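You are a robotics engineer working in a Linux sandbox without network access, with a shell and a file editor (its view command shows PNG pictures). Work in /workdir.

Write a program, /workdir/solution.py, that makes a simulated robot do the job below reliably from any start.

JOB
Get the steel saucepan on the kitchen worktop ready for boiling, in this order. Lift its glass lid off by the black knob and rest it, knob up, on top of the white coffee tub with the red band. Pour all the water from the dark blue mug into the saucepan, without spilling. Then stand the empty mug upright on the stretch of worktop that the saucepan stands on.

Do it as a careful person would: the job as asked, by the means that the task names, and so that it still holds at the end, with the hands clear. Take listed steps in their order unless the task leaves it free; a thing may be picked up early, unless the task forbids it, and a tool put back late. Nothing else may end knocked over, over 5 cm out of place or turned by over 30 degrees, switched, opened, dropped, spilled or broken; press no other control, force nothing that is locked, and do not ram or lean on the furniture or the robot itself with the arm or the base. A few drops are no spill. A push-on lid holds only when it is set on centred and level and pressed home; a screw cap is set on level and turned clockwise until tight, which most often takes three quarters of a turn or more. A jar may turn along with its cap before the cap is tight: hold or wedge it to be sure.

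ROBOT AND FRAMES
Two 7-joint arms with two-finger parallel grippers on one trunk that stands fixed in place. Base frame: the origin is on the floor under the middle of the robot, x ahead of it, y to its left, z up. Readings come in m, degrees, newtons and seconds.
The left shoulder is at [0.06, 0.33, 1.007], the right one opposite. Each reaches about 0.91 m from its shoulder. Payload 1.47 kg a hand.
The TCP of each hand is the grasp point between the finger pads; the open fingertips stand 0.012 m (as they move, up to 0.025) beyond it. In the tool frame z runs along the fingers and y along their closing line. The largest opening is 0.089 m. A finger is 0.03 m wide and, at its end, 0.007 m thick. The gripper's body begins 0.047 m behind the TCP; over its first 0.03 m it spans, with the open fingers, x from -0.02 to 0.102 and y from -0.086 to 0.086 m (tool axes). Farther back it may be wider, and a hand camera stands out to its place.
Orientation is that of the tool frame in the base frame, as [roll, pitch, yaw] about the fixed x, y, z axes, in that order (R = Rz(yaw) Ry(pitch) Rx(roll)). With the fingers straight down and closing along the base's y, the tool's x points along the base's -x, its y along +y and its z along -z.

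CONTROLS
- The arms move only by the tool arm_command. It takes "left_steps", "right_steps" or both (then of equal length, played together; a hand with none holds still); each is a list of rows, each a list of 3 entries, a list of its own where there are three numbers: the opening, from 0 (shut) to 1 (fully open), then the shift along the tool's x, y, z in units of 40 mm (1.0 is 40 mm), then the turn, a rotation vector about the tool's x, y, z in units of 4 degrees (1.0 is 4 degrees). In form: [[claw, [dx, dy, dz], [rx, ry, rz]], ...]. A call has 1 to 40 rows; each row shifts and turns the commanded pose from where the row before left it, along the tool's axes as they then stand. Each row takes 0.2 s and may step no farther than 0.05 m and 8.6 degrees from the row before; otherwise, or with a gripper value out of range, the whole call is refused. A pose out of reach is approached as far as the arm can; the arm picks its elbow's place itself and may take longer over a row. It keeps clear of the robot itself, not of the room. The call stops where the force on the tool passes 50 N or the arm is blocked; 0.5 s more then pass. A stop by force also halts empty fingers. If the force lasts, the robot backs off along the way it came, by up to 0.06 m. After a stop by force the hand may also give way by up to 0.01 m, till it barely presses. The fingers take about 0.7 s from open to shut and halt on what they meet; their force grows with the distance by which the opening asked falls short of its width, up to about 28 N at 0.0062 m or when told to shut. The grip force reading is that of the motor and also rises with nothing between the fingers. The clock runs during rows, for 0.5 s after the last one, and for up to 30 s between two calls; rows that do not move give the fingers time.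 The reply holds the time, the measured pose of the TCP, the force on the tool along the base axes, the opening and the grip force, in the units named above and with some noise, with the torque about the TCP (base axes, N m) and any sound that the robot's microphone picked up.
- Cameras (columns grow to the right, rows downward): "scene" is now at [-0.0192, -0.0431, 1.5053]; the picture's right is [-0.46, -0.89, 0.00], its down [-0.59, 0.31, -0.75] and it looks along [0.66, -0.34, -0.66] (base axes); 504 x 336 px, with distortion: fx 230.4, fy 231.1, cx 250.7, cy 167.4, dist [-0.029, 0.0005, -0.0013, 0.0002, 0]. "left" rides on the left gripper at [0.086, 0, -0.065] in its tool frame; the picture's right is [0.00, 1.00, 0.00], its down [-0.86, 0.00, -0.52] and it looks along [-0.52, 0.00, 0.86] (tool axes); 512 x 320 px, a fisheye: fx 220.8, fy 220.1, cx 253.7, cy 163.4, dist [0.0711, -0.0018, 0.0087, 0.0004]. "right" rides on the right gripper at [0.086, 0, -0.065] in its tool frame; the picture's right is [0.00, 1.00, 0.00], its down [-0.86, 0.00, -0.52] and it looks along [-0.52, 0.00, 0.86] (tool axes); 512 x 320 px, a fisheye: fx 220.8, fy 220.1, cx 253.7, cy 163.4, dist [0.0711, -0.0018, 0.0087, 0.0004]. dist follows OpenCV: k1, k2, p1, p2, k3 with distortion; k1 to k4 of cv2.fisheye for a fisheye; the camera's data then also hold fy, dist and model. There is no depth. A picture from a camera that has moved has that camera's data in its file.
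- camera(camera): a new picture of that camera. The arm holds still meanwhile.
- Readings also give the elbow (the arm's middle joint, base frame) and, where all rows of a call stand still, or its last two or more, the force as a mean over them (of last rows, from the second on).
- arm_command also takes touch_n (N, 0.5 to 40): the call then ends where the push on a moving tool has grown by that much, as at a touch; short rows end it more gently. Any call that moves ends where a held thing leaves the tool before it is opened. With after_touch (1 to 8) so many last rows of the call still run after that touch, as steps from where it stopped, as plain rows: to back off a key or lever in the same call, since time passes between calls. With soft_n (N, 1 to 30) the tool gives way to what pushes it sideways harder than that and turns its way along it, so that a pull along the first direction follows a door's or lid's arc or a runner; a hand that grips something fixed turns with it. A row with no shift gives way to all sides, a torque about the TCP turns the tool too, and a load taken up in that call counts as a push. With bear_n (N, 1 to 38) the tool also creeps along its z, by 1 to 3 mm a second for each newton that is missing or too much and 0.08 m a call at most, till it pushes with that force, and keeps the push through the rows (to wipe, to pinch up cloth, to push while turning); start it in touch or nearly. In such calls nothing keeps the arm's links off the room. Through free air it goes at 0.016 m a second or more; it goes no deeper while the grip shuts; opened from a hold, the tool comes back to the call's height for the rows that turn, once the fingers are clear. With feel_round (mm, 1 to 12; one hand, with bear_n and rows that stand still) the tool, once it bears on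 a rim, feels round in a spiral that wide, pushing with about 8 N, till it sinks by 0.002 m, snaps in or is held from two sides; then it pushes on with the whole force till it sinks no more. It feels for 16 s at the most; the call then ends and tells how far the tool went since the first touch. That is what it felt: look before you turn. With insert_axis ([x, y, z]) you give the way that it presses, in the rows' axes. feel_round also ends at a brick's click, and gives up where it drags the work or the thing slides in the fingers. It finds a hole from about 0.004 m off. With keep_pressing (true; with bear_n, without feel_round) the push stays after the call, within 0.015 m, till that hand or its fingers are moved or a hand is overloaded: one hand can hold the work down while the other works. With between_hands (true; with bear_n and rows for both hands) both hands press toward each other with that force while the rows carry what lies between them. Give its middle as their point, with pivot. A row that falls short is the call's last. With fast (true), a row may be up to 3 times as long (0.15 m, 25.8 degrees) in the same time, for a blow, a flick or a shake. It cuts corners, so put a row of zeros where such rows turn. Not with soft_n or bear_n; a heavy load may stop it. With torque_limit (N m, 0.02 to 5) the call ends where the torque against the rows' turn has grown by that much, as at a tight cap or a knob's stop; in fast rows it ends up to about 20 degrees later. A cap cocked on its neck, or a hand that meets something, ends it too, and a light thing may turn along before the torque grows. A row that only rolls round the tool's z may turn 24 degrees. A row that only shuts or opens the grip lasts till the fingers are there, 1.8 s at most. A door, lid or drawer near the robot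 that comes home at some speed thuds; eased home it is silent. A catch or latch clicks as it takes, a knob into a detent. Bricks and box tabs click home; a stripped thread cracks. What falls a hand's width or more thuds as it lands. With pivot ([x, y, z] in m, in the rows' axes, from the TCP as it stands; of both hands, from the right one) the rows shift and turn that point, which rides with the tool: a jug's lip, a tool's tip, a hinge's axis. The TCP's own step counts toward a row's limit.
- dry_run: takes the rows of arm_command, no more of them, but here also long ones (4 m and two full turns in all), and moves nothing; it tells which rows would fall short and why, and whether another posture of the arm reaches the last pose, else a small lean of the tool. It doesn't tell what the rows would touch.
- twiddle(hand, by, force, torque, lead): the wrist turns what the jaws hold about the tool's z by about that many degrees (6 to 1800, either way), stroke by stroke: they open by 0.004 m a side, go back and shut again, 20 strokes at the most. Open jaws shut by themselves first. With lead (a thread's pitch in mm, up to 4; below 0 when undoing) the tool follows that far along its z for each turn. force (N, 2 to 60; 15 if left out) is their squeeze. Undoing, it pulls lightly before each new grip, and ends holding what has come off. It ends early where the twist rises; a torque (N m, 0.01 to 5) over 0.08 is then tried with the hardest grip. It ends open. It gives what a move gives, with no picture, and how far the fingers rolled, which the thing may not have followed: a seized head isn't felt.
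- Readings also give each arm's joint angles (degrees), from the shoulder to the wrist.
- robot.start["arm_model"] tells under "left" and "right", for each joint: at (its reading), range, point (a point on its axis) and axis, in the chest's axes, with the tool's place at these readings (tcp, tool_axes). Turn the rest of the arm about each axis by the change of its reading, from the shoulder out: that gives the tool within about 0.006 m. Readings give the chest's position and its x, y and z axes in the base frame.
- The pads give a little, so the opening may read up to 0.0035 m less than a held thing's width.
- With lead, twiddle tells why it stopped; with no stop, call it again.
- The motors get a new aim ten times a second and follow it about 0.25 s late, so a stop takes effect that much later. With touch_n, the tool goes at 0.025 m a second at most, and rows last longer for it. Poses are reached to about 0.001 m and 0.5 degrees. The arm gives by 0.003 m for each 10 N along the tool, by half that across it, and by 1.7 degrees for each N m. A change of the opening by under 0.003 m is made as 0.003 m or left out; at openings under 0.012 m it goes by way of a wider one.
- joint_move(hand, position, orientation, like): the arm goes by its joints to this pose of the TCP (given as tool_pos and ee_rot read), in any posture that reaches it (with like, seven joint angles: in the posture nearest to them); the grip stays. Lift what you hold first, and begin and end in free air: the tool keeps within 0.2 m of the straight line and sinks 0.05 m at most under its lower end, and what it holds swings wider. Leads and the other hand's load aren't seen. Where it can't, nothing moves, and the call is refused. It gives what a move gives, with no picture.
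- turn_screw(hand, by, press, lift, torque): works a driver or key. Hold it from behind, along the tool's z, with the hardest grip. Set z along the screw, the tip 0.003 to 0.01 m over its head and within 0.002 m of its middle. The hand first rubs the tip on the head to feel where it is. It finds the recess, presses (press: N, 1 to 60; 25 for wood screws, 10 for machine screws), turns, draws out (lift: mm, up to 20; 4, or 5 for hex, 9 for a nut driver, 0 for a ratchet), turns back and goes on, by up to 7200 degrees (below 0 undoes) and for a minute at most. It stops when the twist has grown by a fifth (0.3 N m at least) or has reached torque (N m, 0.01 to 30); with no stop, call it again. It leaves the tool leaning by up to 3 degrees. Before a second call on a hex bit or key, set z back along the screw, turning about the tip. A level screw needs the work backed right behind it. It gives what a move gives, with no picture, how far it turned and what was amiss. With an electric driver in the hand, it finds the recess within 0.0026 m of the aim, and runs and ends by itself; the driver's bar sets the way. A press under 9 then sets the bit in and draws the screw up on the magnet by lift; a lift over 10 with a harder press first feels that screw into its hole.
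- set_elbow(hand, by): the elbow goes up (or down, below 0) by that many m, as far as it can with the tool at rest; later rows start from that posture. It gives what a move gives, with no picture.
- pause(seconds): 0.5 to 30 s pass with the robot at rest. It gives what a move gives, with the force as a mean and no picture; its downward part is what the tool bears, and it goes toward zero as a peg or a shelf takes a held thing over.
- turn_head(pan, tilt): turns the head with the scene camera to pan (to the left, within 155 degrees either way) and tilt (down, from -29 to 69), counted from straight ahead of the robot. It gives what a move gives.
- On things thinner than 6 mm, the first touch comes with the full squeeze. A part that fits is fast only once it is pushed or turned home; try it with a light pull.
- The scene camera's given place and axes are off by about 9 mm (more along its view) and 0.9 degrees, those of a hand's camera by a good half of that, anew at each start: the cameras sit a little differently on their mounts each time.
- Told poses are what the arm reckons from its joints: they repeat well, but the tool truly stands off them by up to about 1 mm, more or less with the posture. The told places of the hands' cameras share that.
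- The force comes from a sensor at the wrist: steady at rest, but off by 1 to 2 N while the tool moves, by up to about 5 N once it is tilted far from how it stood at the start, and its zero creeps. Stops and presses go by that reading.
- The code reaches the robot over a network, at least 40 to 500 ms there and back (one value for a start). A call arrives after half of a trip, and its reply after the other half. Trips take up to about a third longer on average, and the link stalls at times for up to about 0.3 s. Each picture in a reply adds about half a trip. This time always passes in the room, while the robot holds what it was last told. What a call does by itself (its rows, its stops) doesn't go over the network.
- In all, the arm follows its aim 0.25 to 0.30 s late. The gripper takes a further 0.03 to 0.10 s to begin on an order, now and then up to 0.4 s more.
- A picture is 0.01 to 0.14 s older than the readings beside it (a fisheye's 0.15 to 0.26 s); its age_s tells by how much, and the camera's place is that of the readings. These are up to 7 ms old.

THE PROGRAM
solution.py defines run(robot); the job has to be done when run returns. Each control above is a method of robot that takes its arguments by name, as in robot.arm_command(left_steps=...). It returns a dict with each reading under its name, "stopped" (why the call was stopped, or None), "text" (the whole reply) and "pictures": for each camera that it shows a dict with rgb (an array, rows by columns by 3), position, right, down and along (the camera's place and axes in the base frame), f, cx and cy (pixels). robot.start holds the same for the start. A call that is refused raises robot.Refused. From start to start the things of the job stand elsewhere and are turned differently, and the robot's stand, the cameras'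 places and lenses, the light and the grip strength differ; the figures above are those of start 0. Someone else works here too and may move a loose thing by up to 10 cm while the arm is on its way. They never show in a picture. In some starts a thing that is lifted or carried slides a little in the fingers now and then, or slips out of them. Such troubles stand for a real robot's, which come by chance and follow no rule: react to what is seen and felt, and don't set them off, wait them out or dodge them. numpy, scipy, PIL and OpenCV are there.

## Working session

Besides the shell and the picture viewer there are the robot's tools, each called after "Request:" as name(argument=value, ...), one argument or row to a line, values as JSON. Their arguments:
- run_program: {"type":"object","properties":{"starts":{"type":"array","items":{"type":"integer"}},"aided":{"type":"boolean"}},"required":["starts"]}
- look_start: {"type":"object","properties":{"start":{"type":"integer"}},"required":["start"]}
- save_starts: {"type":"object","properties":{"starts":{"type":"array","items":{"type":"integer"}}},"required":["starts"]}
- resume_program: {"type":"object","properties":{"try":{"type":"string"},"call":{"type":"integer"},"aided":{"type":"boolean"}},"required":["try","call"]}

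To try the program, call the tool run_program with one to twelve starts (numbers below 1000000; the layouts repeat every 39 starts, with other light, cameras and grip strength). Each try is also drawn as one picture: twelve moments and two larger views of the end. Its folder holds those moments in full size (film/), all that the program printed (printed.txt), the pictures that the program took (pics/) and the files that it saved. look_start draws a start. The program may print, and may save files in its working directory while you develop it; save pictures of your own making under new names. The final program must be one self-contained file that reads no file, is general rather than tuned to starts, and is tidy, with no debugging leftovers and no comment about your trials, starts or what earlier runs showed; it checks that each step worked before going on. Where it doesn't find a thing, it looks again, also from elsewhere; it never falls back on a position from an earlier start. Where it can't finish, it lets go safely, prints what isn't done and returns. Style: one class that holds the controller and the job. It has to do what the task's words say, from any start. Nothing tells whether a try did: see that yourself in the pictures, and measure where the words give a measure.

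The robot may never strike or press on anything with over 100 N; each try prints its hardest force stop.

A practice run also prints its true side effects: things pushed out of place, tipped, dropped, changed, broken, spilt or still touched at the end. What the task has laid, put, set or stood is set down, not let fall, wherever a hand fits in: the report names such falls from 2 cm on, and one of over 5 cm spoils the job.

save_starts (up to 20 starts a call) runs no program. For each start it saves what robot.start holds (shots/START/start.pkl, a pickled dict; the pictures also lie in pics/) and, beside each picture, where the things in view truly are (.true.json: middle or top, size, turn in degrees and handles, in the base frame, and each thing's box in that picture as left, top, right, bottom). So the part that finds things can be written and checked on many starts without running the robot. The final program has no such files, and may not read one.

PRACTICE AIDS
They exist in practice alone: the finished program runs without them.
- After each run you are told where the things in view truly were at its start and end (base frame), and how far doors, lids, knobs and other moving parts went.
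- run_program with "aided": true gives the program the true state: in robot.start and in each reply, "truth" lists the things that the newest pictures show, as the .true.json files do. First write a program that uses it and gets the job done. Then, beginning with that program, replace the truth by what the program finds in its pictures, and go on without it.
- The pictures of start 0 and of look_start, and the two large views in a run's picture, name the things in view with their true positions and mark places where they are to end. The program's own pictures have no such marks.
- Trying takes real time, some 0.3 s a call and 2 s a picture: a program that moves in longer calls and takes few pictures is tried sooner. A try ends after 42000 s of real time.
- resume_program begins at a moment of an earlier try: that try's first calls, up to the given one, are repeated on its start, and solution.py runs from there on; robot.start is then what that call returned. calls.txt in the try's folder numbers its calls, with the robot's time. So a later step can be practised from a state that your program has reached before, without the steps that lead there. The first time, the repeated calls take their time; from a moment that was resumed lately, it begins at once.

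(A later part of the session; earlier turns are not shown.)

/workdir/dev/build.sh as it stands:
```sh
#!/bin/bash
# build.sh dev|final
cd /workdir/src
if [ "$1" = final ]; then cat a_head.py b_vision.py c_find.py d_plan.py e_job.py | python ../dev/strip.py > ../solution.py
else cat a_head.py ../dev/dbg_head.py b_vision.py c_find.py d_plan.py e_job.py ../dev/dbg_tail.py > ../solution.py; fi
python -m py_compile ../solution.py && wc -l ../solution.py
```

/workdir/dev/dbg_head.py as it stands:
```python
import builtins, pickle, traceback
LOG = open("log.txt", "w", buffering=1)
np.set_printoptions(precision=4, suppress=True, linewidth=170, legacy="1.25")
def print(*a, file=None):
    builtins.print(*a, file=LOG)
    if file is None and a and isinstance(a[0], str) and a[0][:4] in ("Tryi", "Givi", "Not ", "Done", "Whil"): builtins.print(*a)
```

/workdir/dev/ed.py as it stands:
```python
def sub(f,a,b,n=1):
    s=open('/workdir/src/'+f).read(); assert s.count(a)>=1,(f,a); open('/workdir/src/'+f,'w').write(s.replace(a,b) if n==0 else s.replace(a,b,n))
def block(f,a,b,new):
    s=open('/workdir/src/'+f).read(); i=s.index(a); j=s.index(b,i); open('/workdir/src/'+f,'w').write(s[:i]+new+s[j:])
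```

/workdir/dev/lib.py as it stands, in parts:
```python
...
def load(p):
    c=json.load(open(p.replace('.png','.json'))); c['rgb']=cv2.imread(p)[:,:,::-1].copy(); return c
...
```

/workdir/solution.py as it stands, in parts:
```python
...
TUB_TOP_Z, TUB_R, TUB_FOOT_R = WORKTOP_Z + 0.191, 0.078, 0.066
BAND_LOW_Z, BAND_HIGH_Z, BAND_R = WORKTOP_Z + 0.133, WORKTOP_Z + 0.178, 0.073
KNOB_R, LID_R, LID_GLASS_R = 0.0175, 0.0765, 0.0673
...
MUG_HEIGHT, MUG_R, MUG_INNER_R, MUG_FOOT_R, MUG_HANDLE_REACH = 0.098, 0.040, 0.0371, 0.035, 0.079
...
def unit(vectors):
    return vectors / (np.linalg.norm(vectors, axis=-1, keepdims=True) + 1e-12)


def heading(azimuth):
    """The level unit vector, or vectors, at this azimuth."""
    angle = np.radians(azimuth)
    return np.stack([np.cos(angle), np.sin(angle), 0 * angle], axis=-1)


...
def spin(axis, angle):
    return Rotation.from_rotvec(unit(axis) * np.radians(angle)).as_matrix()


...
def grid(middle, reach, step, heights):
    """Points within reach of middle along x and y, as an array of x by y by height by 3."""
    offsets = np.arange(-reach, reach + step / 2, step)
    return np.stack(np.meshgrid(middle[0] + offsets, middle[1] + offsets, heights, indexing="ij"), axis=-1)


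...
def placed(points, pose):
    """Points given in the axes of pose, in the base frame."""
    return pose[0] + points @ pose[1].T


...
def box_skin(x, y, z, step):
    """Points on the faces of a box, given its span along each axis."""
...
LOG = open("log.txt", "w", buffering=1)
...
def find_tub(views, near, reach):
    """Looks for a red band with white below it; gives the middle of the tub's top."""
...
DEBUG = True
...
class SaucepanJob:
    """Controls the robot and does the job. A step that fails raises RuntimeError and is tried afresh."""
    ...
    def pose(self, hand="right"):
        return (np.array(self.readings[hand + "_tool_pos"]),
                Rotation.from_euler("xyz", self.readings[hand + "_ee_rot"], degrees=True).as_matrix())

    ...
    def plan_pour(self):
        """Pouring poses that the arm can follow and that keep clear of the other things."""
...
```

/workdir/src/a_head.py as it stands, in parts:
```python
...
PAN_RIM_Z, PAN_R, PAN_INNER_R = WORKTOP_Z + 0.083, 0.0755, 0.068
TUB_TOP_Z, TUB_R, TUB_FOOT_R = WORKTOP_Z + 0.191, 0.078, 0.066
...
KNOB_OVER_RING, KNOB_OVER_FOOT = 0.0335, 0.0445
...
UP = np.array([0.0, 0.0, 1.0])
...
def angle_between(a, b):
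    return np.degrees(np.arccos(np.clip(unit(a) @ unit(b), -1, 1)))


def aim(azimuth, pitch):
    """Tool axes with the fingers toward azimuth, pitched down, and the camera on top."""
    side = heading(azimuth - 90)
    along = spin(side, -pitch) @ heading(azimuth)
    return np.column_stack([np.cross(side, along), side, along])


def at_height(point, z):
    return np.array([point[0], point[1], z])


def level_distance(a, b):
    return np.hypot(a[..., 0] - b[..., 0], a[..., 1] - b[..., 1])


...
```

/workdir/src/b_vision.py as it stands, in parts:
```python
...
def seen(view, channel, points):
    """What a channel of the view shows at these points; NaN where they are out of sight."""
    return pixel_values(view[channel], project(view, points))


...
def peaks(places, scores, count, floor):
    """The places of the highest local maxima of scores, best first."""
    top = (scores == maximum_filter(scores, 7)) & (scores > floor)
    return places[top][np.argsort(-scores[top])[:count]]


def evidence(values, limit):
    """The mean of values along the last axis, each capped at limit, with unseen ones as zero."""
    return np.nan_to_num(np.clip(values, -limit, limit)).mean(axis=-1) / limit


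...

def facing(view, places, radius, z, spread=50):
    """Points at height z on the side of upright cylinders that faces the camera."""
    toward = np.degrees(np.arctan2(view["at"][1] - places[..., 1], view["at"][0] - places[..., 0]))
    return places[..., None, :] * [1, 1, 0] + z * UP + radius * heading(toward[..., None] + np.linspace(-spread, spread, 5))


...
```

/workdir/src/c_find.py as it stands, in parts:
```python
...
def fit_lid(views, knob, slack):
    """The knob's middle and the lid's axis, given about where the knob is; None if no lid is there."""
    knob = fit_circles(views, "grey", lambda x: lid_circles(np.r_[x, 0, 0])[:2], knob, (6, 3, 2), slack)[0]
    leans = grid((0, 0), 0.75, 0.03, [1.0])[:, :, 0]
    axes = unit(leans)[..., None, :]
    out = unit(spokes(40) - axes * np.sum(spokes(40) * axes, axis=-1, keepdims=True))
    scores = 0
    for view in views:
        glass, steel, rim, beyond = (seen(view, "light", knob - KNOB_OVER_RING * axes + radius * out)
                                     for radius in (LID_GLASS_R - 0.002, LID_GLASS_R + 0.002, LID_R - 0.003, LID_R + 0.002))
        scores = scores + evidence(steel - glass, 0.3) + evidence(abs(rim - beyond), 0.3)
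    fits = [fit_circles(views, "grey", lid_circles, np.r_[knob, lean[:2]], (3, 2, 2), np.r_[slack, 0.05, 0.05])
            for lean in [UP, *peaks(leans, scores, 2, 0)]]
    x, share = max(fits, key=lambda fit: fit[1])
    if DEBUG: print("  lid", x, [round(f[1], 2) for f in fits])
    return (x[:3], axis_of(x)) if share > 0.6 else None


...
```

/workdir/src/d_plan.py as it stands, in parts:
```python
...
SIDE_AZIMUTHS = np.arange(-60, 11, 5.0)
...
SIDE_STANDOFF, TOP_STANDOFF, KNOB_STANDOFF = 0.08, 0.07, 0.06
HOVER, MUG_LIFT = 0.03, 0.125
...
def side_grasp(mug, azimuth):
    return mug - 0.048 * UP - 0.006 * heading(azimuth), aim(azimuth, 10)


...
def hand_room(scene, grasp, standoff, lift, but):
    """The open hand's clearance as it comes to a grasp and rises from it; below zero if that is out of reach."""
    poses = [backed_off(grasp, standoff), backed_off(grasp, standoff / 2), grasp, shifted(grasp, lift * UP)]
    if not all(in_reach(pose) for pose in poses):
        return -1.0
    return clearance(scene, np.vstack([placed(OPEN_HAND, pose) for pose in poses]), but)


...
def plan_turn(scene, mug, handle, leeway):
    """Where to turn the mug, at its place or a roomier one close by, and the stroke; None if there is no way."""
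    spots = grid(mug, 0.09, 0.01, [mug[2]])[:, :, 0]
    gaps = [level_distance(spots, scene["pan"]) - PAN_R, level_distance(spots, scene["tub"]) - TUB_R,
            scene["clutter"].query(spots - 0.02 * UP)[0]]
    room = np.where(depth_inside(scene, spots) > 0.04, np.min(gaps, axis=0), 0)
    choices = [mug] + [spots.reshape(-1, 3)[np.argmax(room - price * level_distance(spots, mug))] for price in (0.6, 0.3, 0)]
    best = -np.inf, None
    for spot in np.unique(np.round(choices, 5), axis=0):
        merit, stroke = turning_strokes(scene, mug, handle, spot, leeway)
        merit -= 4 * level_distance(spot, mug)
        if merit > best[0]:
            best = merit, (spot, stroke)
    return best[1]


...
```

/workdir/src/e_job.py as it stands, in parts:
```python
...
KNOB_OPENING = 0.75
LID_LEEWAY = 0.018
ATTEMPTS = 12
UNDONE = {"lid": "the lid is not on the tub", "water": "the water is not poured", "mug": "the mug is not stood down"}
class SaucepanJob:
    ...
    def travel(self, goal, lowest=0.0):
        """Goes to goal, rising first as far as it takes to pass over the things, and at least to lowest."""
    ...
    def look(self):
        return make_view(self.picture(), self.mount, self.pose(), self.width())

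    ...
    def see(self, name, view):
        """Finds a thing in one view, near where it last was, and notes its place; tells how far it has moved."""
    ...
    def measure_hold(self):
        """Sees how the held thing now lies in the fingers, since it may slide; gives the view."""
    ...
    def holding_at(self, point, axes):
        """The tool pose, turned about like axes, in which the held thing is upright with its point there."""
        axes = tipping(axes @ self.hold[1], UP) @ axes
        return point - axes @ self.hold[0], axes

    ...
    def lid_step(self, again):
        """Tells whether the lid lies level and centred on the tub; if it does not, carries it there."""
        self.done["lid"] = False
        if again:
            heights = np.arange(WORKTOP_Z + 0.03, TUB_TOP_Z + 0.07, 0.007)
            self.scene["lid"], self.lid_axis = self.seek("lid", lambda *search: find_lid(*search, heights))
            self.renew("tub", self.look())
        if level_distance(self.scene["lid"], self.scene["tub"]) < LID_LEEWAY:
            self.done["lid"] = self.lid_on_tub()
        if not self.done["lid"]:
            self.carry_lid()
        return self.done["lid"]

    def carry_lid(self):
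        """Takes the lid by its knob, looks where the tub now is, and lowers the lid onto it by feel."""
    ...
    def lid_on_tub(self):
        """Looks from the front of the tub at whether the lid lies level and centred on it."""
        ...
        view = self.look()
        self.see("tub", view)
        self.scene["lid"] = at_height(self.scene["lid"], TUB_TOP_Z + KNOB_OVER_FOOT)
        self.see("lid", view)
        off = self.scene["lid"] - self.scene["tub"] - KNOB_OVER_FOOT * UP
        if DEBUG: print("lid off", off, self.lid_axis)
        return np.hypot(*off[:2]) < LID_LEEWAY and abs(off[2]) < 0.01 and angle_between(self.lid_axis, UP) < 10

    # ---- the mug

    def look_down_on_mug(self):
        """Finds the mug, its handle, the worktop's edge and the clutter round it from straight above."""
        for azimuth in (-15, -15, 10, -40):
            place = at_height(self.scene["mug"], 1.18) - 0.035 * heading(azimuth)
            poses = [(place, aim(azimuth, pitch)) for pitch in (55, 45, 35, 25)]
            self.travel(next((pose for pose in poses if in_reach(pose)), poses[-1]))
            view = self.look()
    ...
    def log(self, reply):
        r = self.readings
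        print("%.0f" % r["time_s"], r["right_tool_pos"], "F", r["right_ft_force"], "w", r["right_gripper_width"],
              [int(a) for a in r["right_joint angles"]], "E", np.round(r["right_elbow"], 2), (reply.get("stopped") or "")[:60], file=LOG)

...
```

View /workdir/dev/v.png

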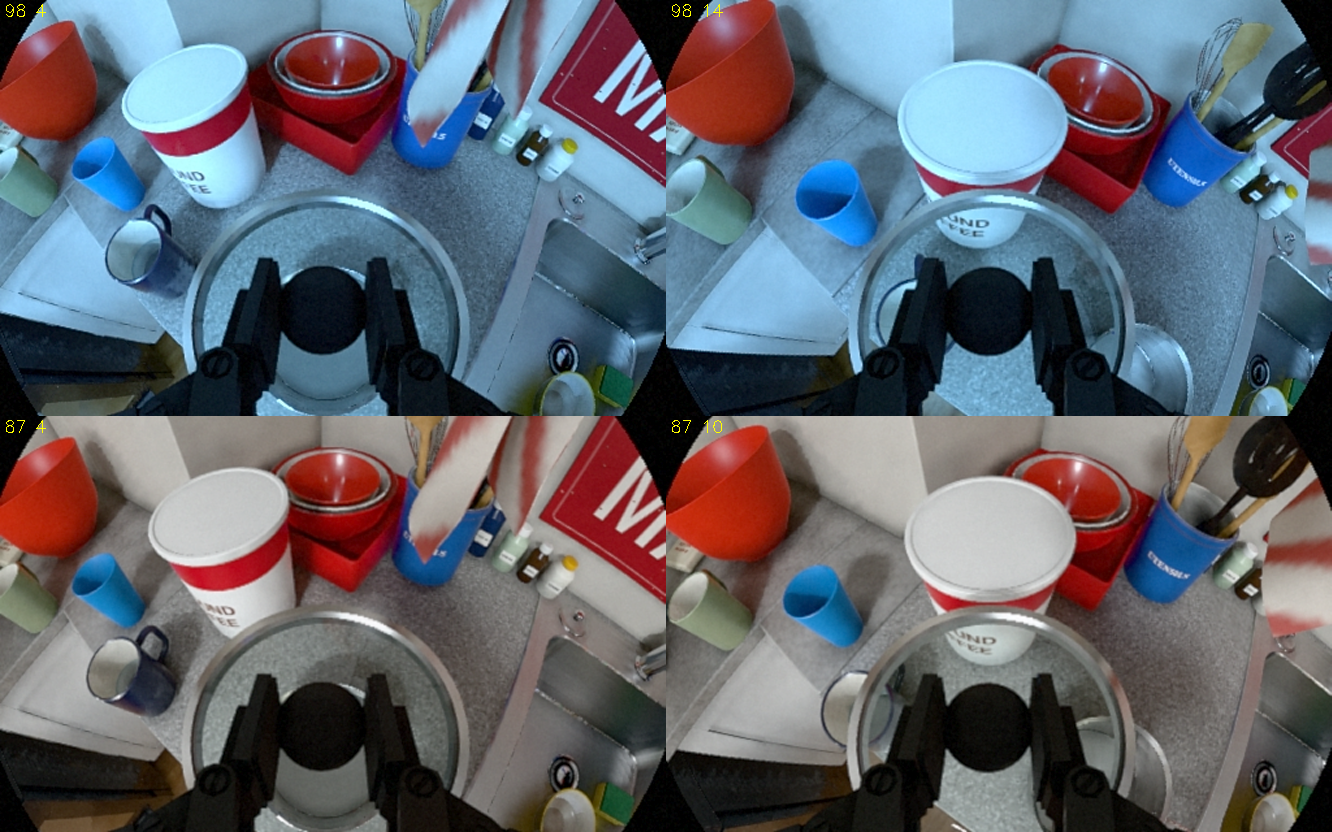

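```bash
cd /workdir && python - <<'E'
exec(open('/workdir/dev/ed.py').read())
block('e_job.py','        lookout = at_height(self.scene["lid"], on_tub[2] + 0.025)','        self.travel(self.holding_at(on_tub + 0.025 * UP, axes))\n        self.measure_hold()','''        gap = level_distance(self.scene["lid"], on_tub)
        if gap > TUB_R:
            # The nearer the tub, the lower the lid has to be for the red band to show over it.
            z = np.interp(gap, (0.16, 0.26), (PAN_RIM_Z + KNOB_OVER_RING + HOVER, on_tub[2] + 0.025))
            self.travel(self.holding_at(at_height(self.scene["lid"], z), axes))
            self.see("tub", self.look())
            on_tub = self.scene["tub"] + KNOB_OVER_FOOT * UP
''')
E
sed -n '/def carry_lid/,/def lid_on_tub/p' src/e_job.py
python - <<'E'
import glob,json,numpy as np
out=[]
for d in sorted(glob.glob('/workdir/shots/*'),key=lambda s:int(s.split('/')[-1])):
    T={}
    for f in glob.glob(d+'/**/*.true.json',recursive=True):
        j=json.load(open(f)); 
        for t in (j if isinstance(j,list) else j.get('things',[])): T[t['name']]=t
    try:
        a=np.array(T['saucepan lid']['centre']);b=np.array(T['coffee tub']['centre']); v=b-a
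        out.append((round(float(np.hypot(*v[:2])),3),int(np.degrees(np.arctan2(v[1],v[0]))),d.split('/')[-1]))
    except Exception as e: print(d,e)
print(sorted(out))
E
```

```text
    def carry_lid(self):
        """Takes the lid by its knob, looks where the tub now is, and lowers the lid onto it by feel."""
        on_tub = self.scene["tub"] + KNOB_OVER_FOOT * UP
        for azimuth, pitch in ((-10, 32), (0, 32), (5, 24), (10, 16), (-30, 32), (-45, 45), (20, 45), (0, 60)):
            def grasp():
                return knob_grasp(self.scene["lid"], self.lid_axis, azimuth, pitch)

            if (in_reach(shifted(knob_grasp(on_tub, UP, azimuth, pitch), 0.025 * UP))
                    and hand_room(self.scene, grasp(), KNOB_STANDOFF, 0.05, ["lid"]) > 0.005):
                break
        else:
            raise RuntimeError("the lid or the tub is out of reach")
        self.take("lid", grasp, KNOB_STANDOFF, KNOB_OPENING, (0.028, 0.042), 0.13)
        self.move(shifted(self.pose(), HOVER * UP), gently=True)
        self.measure_hold()
        axes = aim(azimuth, pitch)
        gap = level_distance(self.scene["lid"], on_tub)
        if gap > TUB_R:
            # The nearer the tub, the lower the lid has to be for the red band to show over it.
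            z = np.interp(gap, (0.16, 0.26), (PAN_RIM_Z + KNOB_OVER_RING + HOVER, on_tub[2] + 0.025))
            self.travel(self.holding_at(at_height(self.scene["lid"], z), axes))
            self.see("tub", self.look())
            on_tub = self.scene["tub"] + KNOB_OVER_FOOT * UP
        self.travel(self.holding_at(on_tub + 0.025 * UP, axes))
        self.measure_hold()
        self.move(self.holding_at(on_tub + 0.018 * UP, axes), gently=True)
        self.put_down(self.holding_at(on_tub, axes), KNOB_OPENING, KNOB_STANDOFF, 4)

    def lid_on_tub(self):
[(0.214, 8, '21'), (0.228, 15, '32'), (0.229, 26, '29'), (0.232, 12, '22'), (0.233, 15, '14'), (0.236, 21, '28'), (0.243, 15, '24'), (0.246, 21, '7'), (0.254, 16, '17'), (0.254, 16, '38'), (0.254, 17, '31'), (0.255, 16, '0'), (0.255, 16, '10'), (0.255, 16, '16'), (0.255, 16, '18'), (0.255, 16, '19'), (0.255, 16, '27'), (0.255, 16, '33'), (0.255, 16, '37'), (0.255, 16, '39'), (0.255, 16, '4'), (0.255, 16, '5'), (0.255, 16, '8'), (0.255, 16, '9'), (0.255, 17, '1'), (0.255, 17, '12'), (0.255, 17, '15'), (0.255, 17, '23'), (0.255, 17, '26'), (0.255, 17, '6'), (0.261, 24, '2'), (0.273, 18, '25'), (0.278, 18, '11'), (0.279, 19, '13'), (0.29, 22, '34'), (0.291, 19, '30'), (0.292, 19, '3'), (0.294, 18, '36'), (0.295, 21, '35'), (0.303, 22, '20')]
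```

```bash
cd /workdir && cat > dev/fault_tail.py <<'E'

_see, _take, _aim = SaucepanJob.see, SaucepanJob.take, SaucepanJob.aim_pour
FIRED = set()
def once(k):
    if k in FIRED: return False
    FIRED.add(k); print("FAULT", k); return True
def see(self, name, view):
    r = _see(self, name, view)
    if name == "tub" and self.held == "lid" and once("tub"):
        tub = self.scene["tub"].copy(); axes = self.pose()[1]; away = unit((self.scene["lid"] - tub) * [1, 1, 0])
        for gap in (0.2, 0.175):
            z = np.interp(gap, (0.16, 0.26), (PAN_RIM_Z + KNOB_OVER_RING + HOVER, TUB_TOP_Z + KNOB_OVER_FOOT + 0.025))
            self.travel(self.holding_at(at_height(tub + gap * away, z), axes))
            f = find_tub([self.look()], tub, 0.13)
            print("Trying gap", gap, None if f is None else (f - tub) * 1000)
        self.scene["tub"] = tub + RNG.choice([0.025, 0.035, 0.035]) * heading(RNG.uniform(100, 260))
    return r
def take(self, name, *a):
    if name == "lid" and once("lid"):
        d = 0.07 * heading(RNG.uniform(90, 270)); self.scene["lid"] = self.scene["lid"] + d; self.scene["pan"] = self.scene["pan"] + d
    return _take(self, name, *a)
_ld = SaucepanJob.look_down_on_mug
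def ld(self):
    if once("mug"): self.scene["mug"] = self.scene["mug"] + 0.09 * heading(RNG.uniform(90, 270))
    return _ld(self)
def aim_pour(self, poses):
    if once("pan"):
        d = 0.08 * heading(RNG.uniform(0, 360)); print("shift", d); self.scene["pan"] = self.scene["pan"] + d; poses = self.plan_pour()
    return _aim(self, poses)
SaucepanJob.see, SaucepanJob.take, SaucepanJob.aim_pour, SaucepanJob.look_down_on_mug = see, take, aim_pour, ld
RNG = np.random.default_rng()
E
dev/build.sh dev; cat dev/fault_tail.py >> solution.py; python -m py_compile solution.py
```

```text
1221 ../solution.py
```

Request:
run_program(
  starts=[98,87,99,110],
)

```text
start 98: the program ran to its end; ended at 337 s after 168 calls; force stops 0; side effects: none; picture: runs/029_start98/film.png
truly, at the start (base frame, m): saucepan lid middle [0.545, -0.276, 1.008], turned -135.0 degrees; coffee tub middle [0.824, -0.158, 1.004], turned -132.0 degrees; mug middle [0.681, -0.074, 0.959], turned -4.0 degrees; saucepan middle [0.495, -0.326, 0.951], turned -135.0 degrees; left kitchen worktop top [0.75, -0.336, 0.91], turned -135.0 degrees; striped dish towel middle [0.629, -0.361, 1.379], its own corners [[0.62, -0.345, 1.164], [0.622, -0.402, 1.18], [0.559, -0.344, 1.581], [0.679, -0.34, 1.492]], 14% lying open; lid middle [0.824, -0.158, 1.096], turned -132.0 degrees; plastic cup middle [0.813, 0.021, 0.965], turned -135.0 degrees
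truly, at the end (base frame, m): saucepan lid middle [0.825, -0.161, 1.126], turned -129.0 degrees; coffee tub middle [0.824, -0.157, 1.004], turned -131.0 degrees; mug middle [0.634, -0.151, 0.959], turned -40.0 degrees; saucepan middle [0.493, -0.326, 0.951], turned -136.0 degrees; left kitchen worktop top [0.75, -0.336, 0.91], turned -135.0 degrees; striped dish towel middle [0.629, -0.361, 1.379], its own corners [[0.62, -0.345, 1.164], [0.622, -0.402, 1.18], [0.559, -0.344, 1.581], [0.679, -0.34, 1.492]], 14% lying open; lid middle [0.824, -0.157, 1.096], turned -131.0 degrees; plastic cup middle [0.813, 0.021, 0.965], turned -135.0 degrees
Trying again: the lid slipped out of the fingers
Trying again: the lid slipped out of the fingers
Trying gap 0.2 [0.5546 0.7338 0.    ]
Trying gap 0.175 [0.7898 0.8749 0.    ]
Trying again: the mug has slid too far in the fingers to pour from it
Trying again: the pan is not where it was
Done.

start 87: the program ran to its end; ended at 214 s after 111 calls; force stops 0; side effects: none; picture: runs/029_start87/film.png
truly, at the start (base frame, m): saucepan lid middle [0.509, -0.311, 1.008], turned -135.0 degrees; coffee tub middle [0.753, -0.237, 1.004], turned -135.0 degrees; mug middle [0.645, -0.088, 0.959], turned -29.0 degrees; saucepan middle [0.459, -0.361, 0.951], turned -135.0 degrees; left kitchen worktop top [0.715, -0.372, 0.91], turned -135.0 degrees; striped dish towel middle [0.593, -0.397, 1.379], its own corners [[0.585, -0.381, 1.164], [0.586, -0.437, 1.18], [0.524, -0.379, 1.581], [0.643, -0.375, 1.492]], 14% lying open; lid middle [0.753, -0.237, 1.096], turned -135.0 degrees; plastic cup middle [0.778, -0.014, 0.965], turned -135.0 degrees
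truly, at the end (base frame, m): saucepan lid middle [0.754, -0.237, 1.126], turned -135.0 degrees; coffee tub middle [0.753, -0.236, 1.004], turned -135.0 degrees; mug middle [0.598, -0.184, 0.959], turned -60.0 degrees; saucepan middle [0.459, -0.361, 0.951], turned -135.0 degrees; left kitchen worktop top [0.715, -0.372, 0.91], turned -135.0 degrees; lid middle [0.753, -0.236, 1.096], turned -135.0 degrees; striped dish towel middle [0.593, -0.397, 1.379], its own corners [[0.585, -0.381, 1.164], [0.586, -0.437, 1.18], [0.524, -0.379, 1.581], [0.643, -0.375, 1.492]], 14% lying open; plastic cup middle [0.778, -0.014, 0.965], turned -135.0 degrees
Trying gap 0.2 [0.3424 0.1658 0.    ]
Trying gap 0.175 [0.4209 0.3382 0.    ]
Trying again: the pan is not where it was
Done.

start 99: the program ran to its end; ended at 191 s after 106 calls; force stops 0; side effects: none; picture: runs/029_start99/film.png
truly, at the start (base frame, m): saucepan lid middle [0.509, -0.311, 1.008], turned -135.0 degrees; coffee tub middle [0.721, -0.281, 1.004], turned -45.0 degrees; mug middle [0.667, -0.111, 0.959], turned 61.0 degrees; saucepan middle [0.459, -0.361, 0.951], turned -135.0 degrees; left kitchen worktop top [0.715, -0.371, 0.91], turned -135.0 degrees; lid middle [0.721, -0.281, 1.096], turned -45.0 degrees; striped dish towel middle [0.593, -0.397, 1.379], its own corners [[0.585, -0.381, 1.164], [0.586, -0.437, 1.18], [0.524, -0.379, 1.581], [0.644, -0.375, 1.492]], 14% lying open; plastic cup middle [0.778, -0.014, 0.965], turned -135.0 degrees
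truly, at the end (base frame, m): saucepan lid middle [0.719, -0.278, 1.126], turned -135.0 degrees; coffee tub middle [0.72, -0.281, 1.004], turned -47.0 degrees; mug middle [0.625, -0.162, 0.959], turned -20.0 degrees; saucepan middle [0.459, -0.361, 0.951], turned -135.0 degrees; left kitchen worktop top [0.715, -0.371, 0.91], turned -135.0 degrees; lid middle [0.72, -0.281, 1.096], turned -47.0 degrees; striped dish towel middle [0.593, -0.397, 1.379], its own corners [[0.585, -0.381, 1.164], [0.586, -0.437, 1.18], [0.524, -0.379, 1.581], [0.644, -0.375, 1.492]], 14% lying open; plastic cup middle [0.778, -0.014, 0.965], turned -135.0 degrees
Trying gap 0.2 [0.245  0.3878 0.    ]
Trying gap 0.175 [0.7087 0.2136 0.    ]
Done.

start 110: the program ran to its end; ended at 258 s after 128 calls; force stops 0; side effects: none; picture: runs/029_start110/film.png
truly, at the start (base frame, m): saucepan lid middle [0.545, -0.276, 1.008], turned -135.0 degrees; coffee tub middle [0.765, -0.216, 1.004], turned -27.0 degrees; mug middle [0.644, -0.057, 0.959], turned -144.0 degrees; saucepan middle [0.495, -0.326, 0.951], turned -135.0 degrees; left kitchen worktop top [0.75, -0.336, 0.91], turned -135.0 degrees; striped dish towel middle [0.629, -0.361, 1.379], its own corners [[0.62, -0.345, 1.164], [0.622, -0.402, 1.18], [0.559, -0.344, 1.581], [0.679, -0.34, 1.492]], 14% lying open
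truly, at the end (base frame, m): saucepan lid middle [0.765, -0.215, 1.126], turned -134.0 degrees; coffee tub middle [0.765, -0.216, 1.004], turned -27.0 degrees; mug middle [0.629, -0.154, 0.959], turned -61.0 degrees; saucepan middle [0.495, -0.326, 0.951], turned -135.0 degrees; left kitchen worktop top [0.75, -0.336, 0.91], turned -135.0 degrees; lid middle [0.765, -0.216, 1.096], turned -27.0 degrees; striped dish towel middle [0.629, -0.361, 1.379], its own corners [[0.62, -0.345, 1.164], [0.622, -0.402, 1.18], [0.559, -0.344, 1.581], [0.679, -0.34, 1.492]], 14% lying open; plastic cup middle [0.813, 0.021, 0.965], turned -135.0 degrees
Trying gap 0.2 [ 0.1167 -0.1443  0.    ]
Trying gap 0.175 [ 0.3963 -0.1937  0.    ]
Trying again: the pan is not where it was
Done.
```

```bash
cd /workdir && cat > dev/strip.py <<'E'
import re, sys
s = sys.stdin.read()
s = re.sub(r'(?m)^ *if DEBUG:.*\n', '', s)
s = re.sub(r'(?m)^DEBUG = True\n', '', s)
s = re.sub(r'(?ms)^    def log\(self, reply\):.*?file=LOG\)\n\n', '', s)
s = re.sub(r'\n*(\n# -{20,} )', r'\n\n\1', s)
s = re.sub(r'\n{4,}', '\n\n\n', s)
sys.stdout.write(s.rstrip() + '\n')
E
dev/build.sh final; grep -n "DEBUG\|LOG\|open(" solution.py; awk 'length>120{print FILENAME": "FNR": "length}' solution.py; python -m pyflakes solution.py; python -m pycodestyle --max-line-length=120 solution.py 2>&1 | head; cat dev/sum.py; python dev/sum.py 029
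```

```text
1184 ../solution.py
solution.py: 324: 124
solution.py: 354: 124
solution.py: 380: 122
solution.py: 392: 123
solution.py: 500: 121
solution.py: 563: 123
solution.py: 617: 125
solution.py: 641: 121
solution.py: 741: 126
python3.13: No module named pycodestyle
import sys,glob,re
for pat in sys.argv[1:]:
  for d in sorted(glob.glob('/workdir/runs/'+pat+'*')):
    try: L=open(d+'/log.txt').read()
    except: continue
    f=lambda r:[float(x) for x in re.findall(r,L)]
    lid=[max(eval(x)) for x in re.findall(r'  lid \[.*?\] (\[.*?\])',L)]
    pan=[re.findall(r'\), ([\d.]+)\)',x)[:2] for x in re.findall(r'  pan .*',L)]
    hm=f(r'held mug \[.*?\] ([\d.]+)'); tub=f(r'tub \[.*?\] \[.*?\] ([\d.]+)'); tubs=f(r'tub \[.*?\] \[([\d.]+)')
    holds=[round(float(x)) for x in re.findall(r'hold \[ *(-?[\d.]+)',L)]
    ez=min(f(r'E \[ *\S+ +\S+ +([\d.]+)'))
    print(d.split('/')[-1],'lid %.2f'%min(lid),'tub %.2f/%.2f'%(min(tubs),min(tub)),'hm %.2f'%min(hm or [0]),'pan',' '.join('/'.join(p) for p in pan[:3]),'lighter',[round(x,1) for x in f(r'lighter (\S+)')],holds,'Ez',ez,re.findall(r'side (.*)',L),re.findall(r'turn .*\), \((.*)\)\)',L))
029_start110 lid 0.64 tub 0.49/0.60 hm 0.94 pan 0.85/0.8 0.85/0.76 0.6/0.54 lighter [1.7] [-2, -1, -2, -1, 48, 48, 48, 48, 48, 48, 48, 48, 48] Ez 1.11 ['-55.0 -21.0', '-55.0 -19.0'] ['-5.0, 60.0']
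029_start87 lid 0.66 tub 0.40/0.61 hm 0.96 pan 0.8/0.61 0.64/0.63 0.87/0.55 lighter [1.8] [-1, -1, -1, -1, 48, 48, 48, 48, 48, 48, 48, 48, 48] Ez 1.15 ['-10.0 -20.0', '-40.0 -18.0'] []
029_start98 lid 0.63 tub 0.59/0.61 hm 0.98 pan 0.82/0.57 0.85/0.72 0.48/0.46 lighter [1.7] [-1, -1, -3, -1, -1, 49, 15, 15, 48, 48, 48, 48, 47, 47, 42, 40, 29] Ez 1.14 ['-10.0 8.0', '-40.0 4.0', '-40.0 2.0'] []
029_start99 lid 0.66 tub 0.37/0.63 hm 0.96 pan 0.88/0.66 0.85/0.62 0.76/0.5 lighter [1.5] [-3, -2, -3, -3, 48, 47, 44, 45, 44, 43] Ez 1.12 ['-10.0 10.0'] ['20.0, -40.0']
python3.13: No module named pyflakes
```

```bash
cd /workdir && grep -h "  pan " runs/029_start110/log.txt runs/029_start87/log.txt; python - <<'E'
import glob,re,collections,numpy as np
D=collections.defaultdict(list)
for d in sorted(glob.glob('/workdir/runs/02[5-9]_*'))+sorted(glob.glob('/workdir/runs/017_*')):
    try: L=open(d+'/log.txt').read().split('\n')
    except: continue
    cur='survey'
    for l in L:
        if l.startswith('LOOK'): cur=l.split()[2]
        m=re.match(r'  lid \[.*?\] (\[.*?\])',l)
        if m: D[cur].append((max(eval(m.group(1))),d.split('/')[-1]))
for k,v in D.items():
    v.sort(); print(k,len(v),np.percentile([a for a,_ in v],[0,5,25,50]),v[:5] if k!='seek' else [a for a,_ in v if .5<a<.7])
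E
```

```text
  pan [(array([ 0.5452, -0.2696]), 0.85), (array([ 0.5512, -0.2596]), 0.8), (array([ 0.4172, -0.3096]), 0.66)]
  pan [(array([ 0.5452, -0.2696]), 0.85), (array([ 0.5452, -0.2596]), 0.76), (array([ 0.5472, -0.2156]), 0.63)]
  pan [(array([ 0.7172, -0.2557]), 0.6), (array([ 0.7512, -0.2997]), 0.54), (array([ 0.7012, -0.1877]), 0.54)]
  pan [(array([ 0.5452, -0.2717]), 0.86), (array([ 0.5472, -0.2237]), 0.53), (array([ 0.5912, -0.2757]), 0.53)]
  pan [(array([ 0.5412, -0.2777]), 0.92), (array([ 0.5572, -0.1977]), 0.52), (array([ 0.5092, -0.3177]), 0.51)]
  pan [(array([ 0.5118, -0.3099]), 0.8), (array([ 0.5158, -0.2559]), 0.61), (array([ 0.5078, -0.2599]), 0.61)]
  pan [(array([ 0.586 , -0.3708]), 0.64), (array([ 0.62  , -0.3868]), 0.63), (array([ 0.62  , -0.3948]), 0.6)]
  pan [(array([ 0.51  , -0.3108]), 0.87), (array([ 0.554 , -0.3168]), 0.55), (array([ 0.646 , -0.2588]), 0.51)]
  pan [(array([ 0.506 , -0.3148]), 0.86), (array([ 0.478 , -0.3528]), 0.53), (array([ 0.488 , -0.2108]), 0.5)]
survey 43 [0.84 0.86 0.88 0.9 ] [(0.84, '027_start81'), (0.86, '025_start51'), (0.86, '026_start51'), (0.86, '026_start76'), (0.87, '017_start54')]
take 107 [0.33 0.43 0.78 0.82] [(0.33, '027_start100'), (0.34, '027_start100'), (0.37, '028_start98'), (0.38, '028_start87'), (0.41, '028_start98')]
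check_between_fingers 78 [0.8    0.86   0.9025 0.94  ] [(0.8, '028_start100'), (0.84, '028_start87'), (0.86, '028_start87'), (0.86, '028_start98'), (0.86, '028_start98')]
measure_hold 139 [0.59  0.668 0.75  0.78 ] [(0.59, '028_start87'), (0.64, '028_start87'), (0.64, '028_start87'), (0.65, '028_start100'), (0.65, '028_start87')]
lid_on_tub 52 [0.64   0.66   0.7375 0.78  ] [(0.64, '029_start110'), (0.66, '028_start100'), (0.66, '029_start87'), (0.66, '029_start87'), (0.66, '029_start99')]
seek 191 [0.32  0.385 0.47  0.5  ] [0.51, 0.51, 0.51, 0.51, 0.51, 0.51, 0.51, 0.51, 0.51, 0.51, 0.51, 0.51, 0.51, 0.51, 0.51, 0.52, 0.52, 0.52, 0.52, 0.52, 0.52, 0.52, 0.52, 0.52, 0.52, 0.53, 0.53, 0.54, 0.55, 0.64, 0.66, 0.66, 0.67, 0.67, 0.67, 0.68, 0.68, 0.68, 0.68, 0.68, 0.69, 0.69, 0.69, 0.69, 0.69, 0.69]
```

```bash
cd /workdir && python - <<'E'
exec(open('/workdir/dev/ed.py').read())
block('e_job.py','        if level_distance(self.scene["lid"], self.scene["tub"]) < LID_LEEWAY:','        if not self.done["lid"]:\n            self.carry_lid()','''        elif level_distance(self.scene["lid"], self.scene["tub"]) < TUB_R:
            self.look_at_tub()
        off = self.scene["lid"] - self.scene["tub"] - KNOB_OVER_FOOT * UP
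        if DEBUG: print("lid off", off, self.lid_axis)
        self.done["lid"] = np.hypot(*off[:2]) < 0.018 and abs(off[2]) < 0.01 and angle_between(self.lid_axis, UP) < 10
''')
sub('e_job.py','LID_LEEWAY = 0.018\n','')
block('e_job.py','    def lid_on_tub(self):','    # ---- the mug','''    def look_at_tub(self):
        """Sees from the front where the tub and the lid on it are."""
        self.grip = 1.0
        self.travel((self.scene["tub"] + 0.09 * UP - 0.18 * heading(-15), aim(-15, 25)))
        view = self.look()
        self.see("tub", view)
        self.scene["lid"] = at_height(self.scene["lid"], TUB_TOP_Z + KNOB_OVER_FOOT)
        self.see("lid", view)

''')
E
sed -n '/def lid_step/,/def carry_lid/p' src/e_job.py
python - <<'E'
import glob,re,collections,numpy as np
D=collections.defaultdict(list)
for d in sorted(glob.glob('/workdir/runs/02[56]_*'))+sorted(glob.glob('/workdir/runs/01[67]_*')):
    try: L=open(d+'/log.txt').read().split('\n')
    except: continue
    cur='survey'
    for l in L:
        if l.startswith('LOOK'): cur=l.split()[2]
        m=re.match(r'  lid \[.*?\] (\[.*?\])',l)
        if m: D['lid '+cur].append((max(eval(m.group(1))),d.split('/')[-1]))
        m=re.match(r'  tub \[.*?\] \[([\d.]+)\] ([\d.]+)',l)
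        if m: D['tubscore '+cur].append((round(float(m.group(1)),2),d.split('/')[-1])); D['tubshare '+cur].append((round(float(m.group(2)),2),d.split('/')[-1]))
for k,v in D.items():
    v.sort(); print(k,len(v),np.percentile([a for a,_ in v],[0,5,25,50]),v[:3])
E
```

```text
    def lid_step(self, again):
        """Tells whether the lid lies level and centred on the tub; if it does not, carries it there."""
        self.done["lid"] = False
        if again:
            heights = np.arange(WORKTOP_Z + 0.03, TUB_TOP_Z + 0.07, 0.007)
            self.scene["lid"], self.lid_axis = self.seek("lid", lambda *search: find_lid(*search, heights))
            self.renew("tub", self.look())
        elif level_distance(self.scene["lid"], self.scene["tub"]) < TUB_R:
            self.look_at_tub()
        off = self.scene["lid"] - self.scene["tub"] - KNOB_OVER_FOOT * UP
        if DEBUG: print("lid off", off, self.lid_axis)
        self.done["lid"] = np.hypot(*off[:2]) < 0.018 and abs(off[2]) < 0.01 and angle_between(self.lid_axis, UP) < 10
        if not self.done["lid"]:
            self.carry_lid()
        return self.done["lid"]

    def carry_lid(self):
lid survey 39 [0.86 0.86 0.88 0.89] [(0.86, '025_start51'), (0.86, '026_start51'), (0.86, '026_start76')]
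tubscore survey 39 [0.74 0.74 0.74 0.84] [(0.74, '016_start6'), (0.74, '017_start42'), (0.74, '017_start44')]
tubshare survey 39 [0.67  0.789 0.935 0.96 ] [(0.67, '026_start77'), (0.69, '017_start58'), (0.8, '016_start6')]
lid take 46 [0.79 0.81 0.83 0.84] [(0.79, '017_start52'), (0.81, '017_start50'), (0.81, '017_start51')]
lid check_between_fingers 46 [0.91   0.9225 0.94   0.95  ] [(0.91, '017_start58'), (0.92, '025_start61'), (0.92, '025_start71')]
lid measure_hold 81 [0.68 0.73 0.76 0.83] [(0.68, '016_start8'), (0.7, '025_start66'), (0.71, '016_start10')]
tubscore lid_step 39 [0.93 0.94 0.96 0.97] [(0.93, '017_start60'), (0.94, '025_start51'), (0.94, '026_start51')]
tubshare lid_step 39 [0.64  0.748 0.93  0.95 ] [(0.64, '017_start58'), (0.73, '016_start6'), (0.75, '026_start77')]
tubscore lid_on_tub 39 [0.44  0.449 0.495 0.53 ] [(0.44, '017_start50'), (0.44, '025_start73'), (0.45, '016_start35')]
tubshare lid_on_tub 39 [0.57 0.57 0.6  0.62] [(0.57, '017_start42'), (0.57, '025_start66'), (0.57, '025_start70')]
lid lid_on_tub 39 [0.76  0.769 0.79  0.8  ] [(0.76, '017_start59'), (0.76, '026_start73'), (0.77, '025_start66')]
lid seek 7 [0.86  0.866 0.885 0.89 ] [(0.86, '026_start76'), (0.88, '026_start76'), (0.89, '016_start10')]
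```

```bash
cd /workdir && dev/build.sh final; awk 'length>120{print FNR": "$0}' solution.py; python - <<'E'
import ast,re,collections
s=open('/workdir/solution.py').read(); t=ast.parse(s)
loads=collections.Counter(n.id for n in ast.walk(t) if isinstance(n,ast.Name) and isinstance(n.ctx,ast.Load))
attrs=collections.Counter(n.attr for n in ast.walk(t) if isinstance(n,ast.Attribute) and isinstance(n.ctx,ast.Load))
for n in t.body:
    names=[]
    if isinstance(n,(ast.FunctionDef,ast.ClassDef)): names=[n.name]
    elif isinstance(n,ast.Assign): names=[x.id for tt in n.targets for x in ast.walk(tt) if isinstance(x,ast.Name)]
    elif isinstance(n,(ast.Import,ast.ImportFrom)): names=[a.asname or a.name for a in n.names]
    for k in names:
        if not loads[k]: print('unused',k)
    if isinstance(n,ast.ClassDef):
        for m in n.body:
            if isinstance(m,ast.FunctionDef) and not attrs[m.name]: print('unused method',m.name)
for f in ast.walk(t):
    if isinstance(f,ast.FunctionDef):
        st={n.id for n in ast.walk(f) if isinstance(n,ast.Name) and isinstance(n.ctx,ast.Store)}|{a.arg for a in f.args.args}
        ld={n.id for n in ast.walk(f) if isinstance(n,ast.Name) and isinstance(n.ctx,ast.Load)}
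        if st-ld-{'_'}: print(f.name,st-ld)
E
```

```text
1183 ../solution.py
324:     return places[..., None, :] * [1, 1, 0] + z * UP + radius * heading(toward[..., None] + np.linspace(-spread, spread, 5))
354:                                      for radius in (LID_GLASS_R - 0.002, LID_GLASS_R + 0.002, LID_R - 0.003, LID_R + 0.002))
380:     return [(at_height(x, TUB_TOP_Z), UP, TUB_R - 0.001, -1, -1), (at_height(x, BAND_HIGH_Z), UP, BAND_R + 0.0025, -1, 1),
392:         scores = scores + evidence(np.minimum(band / 0.8, wall / 1.0), 1) * (2 + evidence(top - 0.8, 0.3)) / 3 / len(views)
500:     return placed(box_skin((MUG_R, MUG_HANDLE_REACH), (-0.006, 0.006), (-0.070, -0.012), 0.012), (mug, spin(UP, handle)))
563:     merits = 50 * np.minimum(rooms, 0.02) + 25 * min(lifted, 0.015) - 0.3 * (off / 50) ** 2 - abs(SIDE_AZIMUTHS + 10) / 200
617:     choices = [mug] + [spots.reshape(-1, 3)[np.argmax(room - price * level_distance(spots, mug))] for price in (0.6, 0.3, 0)]
641:                 room = min(room, 0.02, hand_room(scene, side_grasp(spots[i], azimuth), SIDE_STANDOFF, MUG_LIFT, ["mug"]))
740:         if np.linalg.norm(self.pose(hand)[0] - poses[-1][0]) > 0.008 or np.trace(self.pose(hand)[1].T @ poses[-1][1]) < 2.995:
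unused method __init__
unused run
```

```bash
cd /workdir && python - <<'E'
exec(open('/workdir/dev/ed.py').read())
sub('b_vision.py','''def facing(view, places, radius, z, spread=50):''','''def facing(view, places, radius, z):''')
sub('b_vision.py','''    return places[..., None, :] * [1, 1, 0] + z * UP + radius * heading(toward[..., None] + np.linspace(-spread, spread, 5))''',
'''    return places[..., None, :] * [1, 1, 0] + z * UP + radius * heading(toward[..., None] + np.linspace(-50, 50, 5))''')
sub('c_find.py','''    scores = 0
    for view in views:
        glass, steel, rim, beyond = (seen(view, "light", knob - KNOB_OVER_RING * axes + radius * out)
                                     for radius in (LID_GLASS_R - 0.002, LID_GLASS_R + 0.002, LID_R - 0.003, LID_R + 0.002))
''','''    rings = [knob - KNOB_OVER_RING * axes + radius * out
             for radius in (LID_GLASS_R - 0.002, LID_GLASS_R + 0.002, LID_R - 0.003, LID_R + 0.002)]
    scores = 0
    for view in views:
        glass, steel, rim, beyond = (seen(view, "light", ring) for ring in rings)
''')
sub('c_find.py','''UP, TUB_R - 0.001, -1, -1), (at_height(x, BAND_HIGH_Z)''','''UP, TUB_R - 0.001, -1, -1),
            (at_height(x, BAND_HIGH_Z)''')
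sub('c_find.py','''        scores = scores + evidence(np.minimum(band / 0.8, wall / 1.0), 1) * (2 + evidence(top - 0.8, 0.3)) / 3 / len(views)
    for place in peaks(places, scores, 3, 0.3):''','''        scores = scores + evidence(np.minimum(band / 0.8, wall), 1) * (2 + evidence(top - 0.8, 0.3)) / (3 * len(views))
    for place in peaks(places, scores, 3, 0.3):''')
sub('d_plan.py','''    return placed(box_skin((MUG_R, MUG_HANDLE_REACH), (-0.006, 0.006), (-0.070, -0.012), 0.012), (mug, spin(UP, handle)))''',
'''    points = box_skin((MUG_R, MUG_HANDLE_REACH), (-0.006, 0.006), (-0.070, -0.012), 0.012)
    return placed(points, (mug, spin(UP, handle)))''')
sub('d_plan.py','''    merits = 50 * np.minimum(rooms, 0.02) + 25 * min(lifted, 0.015) - 0.3 * (off / 50) ** 2 - abs(SIDE_AZIMUTHS + 10) / 200
''','''    merits = (50 * np.minimum(rooms, 0.02) + 25 * min(lifted, 0.015)
              - 0.3 * (off / 50) ** 2 - abs(SIDE_AZIMUTHS + 10) / 200)
''')
sub('d_plan.py','''    spots = grid(mug, 0.09, 0.01, [mug[2]])[:, :, 0]''','''    spots = grid(mug, 0.09, 0.01, [mug[2]]).reshape(-1, 3)''')
sub('d_plan.py','''[spots.reshape(-1, 3)[np.argmax(room''','''[spots[np.argmax(room''')
sub('d_plan.py','''                room = min(room, 0.02, hand_room(scene, side_grasp(spots[i], azimuth), SIDE_STANDOFF, MUG_LIFT, ["mug"]))
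''','''                grasp = side_grasp(spots[i], azimuth)
                room = min(room, 0.02, hand_room(scene, grasp, SIDE_STANDOFF, MUG_LIFT, ["mug"]))
''')
sub('e_job.py','''        if np.linalg.norm(self.pose(hand)[0] - poses[-1][0]) > 0.008 or np.trace(self.pose(hand)[1].T @ poses[-1][1]) < 2.995:''',
'''        place, axes = self.pose(hand)
        if np.linalg.norm(place - poses[-1][0]) > 0.008 or np.trace(axes.T @ poses[-1][1]) < 2.995:''')
E
dev/build.sh final; awk 'length>120{print FNR": "$0}' solution.py; grep -n "facing(" solution.py; sed -n 655,700p solution.py; tail -30 solution.py
```

```text
1189 ../solution.py
321:def facing(view, places, radius, z):
391:        band = np.fmin(*(seen(view, "red", facing(view, places, BAND_R, BAND_LOW_Z + dz)) for dz in (0.008, 0.026)))
392:        wall = seen(view, "white", facing(view, places, BAND_R - 0.002, BAND_LOW_Z - 0.010))
410:        light = middle_value([seen(view, "light", facing(view, x, MUG_R - 0.001, x[2] - 0.004)) for view in views])

    hold is the mug's rim and axis in tool axes, load the points of the hand and the mug in tool axes.
    The mug tips to the left about the hand's azimuth, the way in which the wrist has room to roll.
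    """
    axes = aim(azimuth, 10)
    axes = tipping(axes @ hold[1], UP) @ axes
    left = heading(azimuth + 90)
    lip = hold[0] + MUG_R * axes.T @ left
    poses = []
    for tilt in range(POUR_TILT + 1):
        tipped = spin(heading(azimuth), -tilt) @ axes
        pose = pan - 0.015 * left - tipped @ lip, tipped
        points = placed(load, pose)
        over_opening = np.clip(PAN_INNER_R - 0.01 - level_distance(points, pan), 0, 0.02)
        poses.append(shifted(pose, np.max(PAN_RIM_Z + 0.012 - over_opening - points[:, 2]) * UP))
    return poses


def peeking_pose(pan, poses):
    """A pose near the start of the pour, back and aside, from which the pan shows past the mug."""
    pose = poses[PEEK_TILT]
    aside, ahead = unit(np.array([pose[0] - pan, pose[1][:, 2]]) * [1, 1, 0])
    return shifted(pose, 0.025 * UP + 0.04 * aside - 0.045 * ahead)


# ---------------------------------------------------------------- the job

FINDERS = {"pan": find_pan, "tub": find_tub, "mug": find_mug}
LOOKOUTS = [(np.array(place), aim(azimuth, pitch)) for place, azimuth, pitch in (
    ((0.36, -0.25, 1.18), 0, 45), ((0.40, -0.36, 1.20), 15, 28), ((0.43, -0.22, 1.20), 0, 25),
    ((0.44, -0.06, 1.20), -25, 30), ((0.44, -0.02, 1.25), 0, 35), ((0.44, -0.17, 1.27), -15, 40),
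    ((0.37, -0.43, 1.22), 5, 35))]
WORK_AREA = np.array([0.64, -0.23]), 0.36
LOOKOUT_POSTURE = [0, -50, 5, 140, 0, 40, 0]
HOME = np.array([0.51, -0.06, 1.24]), aim(-10, 60)
HOME_POSTURE = np.array([-2, -3, 39, 83, -19, 78, 48])
LEFT_PARKING = np.array([0.32, 0.33, 1.27])
OVER_PAN_Z = side_grasp((MUG_RIM_Z + MUG_LIFT) * UP, 0)[0][2]
KNOB_OPENING = 0.75
ATTEMPTS = 12
UNDONE = {"lid": "the lid is not on the tub", "water": "the water is not poured", "mug": "the mug is not stood down"}


class SaucepanJob:
    """Controls the robot and does the job. A step that fails raises RuntimeError and is tried afresh."""

    def pour(self, poses):
        """Empties the held mug into the pan in one even turn, brisk enough that no water runs down its side."""
        self.move(poses[PEEK_TILT])
        try:
            self.follow(poses[PEEK_TILT + 3::3])
            self.robot.pause(seconds=2)
            self.measure_hold()
            if angle_between(self.pose()[1] @ self.hold[1], UP) < 100:
                raise RuntimeError("the mug has not tipped far enough")
        finally:
            if not self.slipped():
                reached = np.argmax([np.trace(self.pose()[1].T @ axes) for _, axes in poses])
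                self.follow([shifted(pose, 0.005 * UP) for pose in poses[reached::-5]])

    # ---- the whole

    def run(self):
        try:
            self.survey()
            for step in (self.lid_step, self.mug_step, self.lid_step):
                self.insist(step)
            self.travel(HOME)
        except (RuntimeError, self.robot.Refused) as trouble:
            print("Giving up:", trouble)
        undone = [UNDONE[name] for name, done in self.done.items() if not done]
        print("Not done: " + "; ".join(undone) if undone else "Done.")


def run(robot):
    SaucepanJob(robot).run()
```

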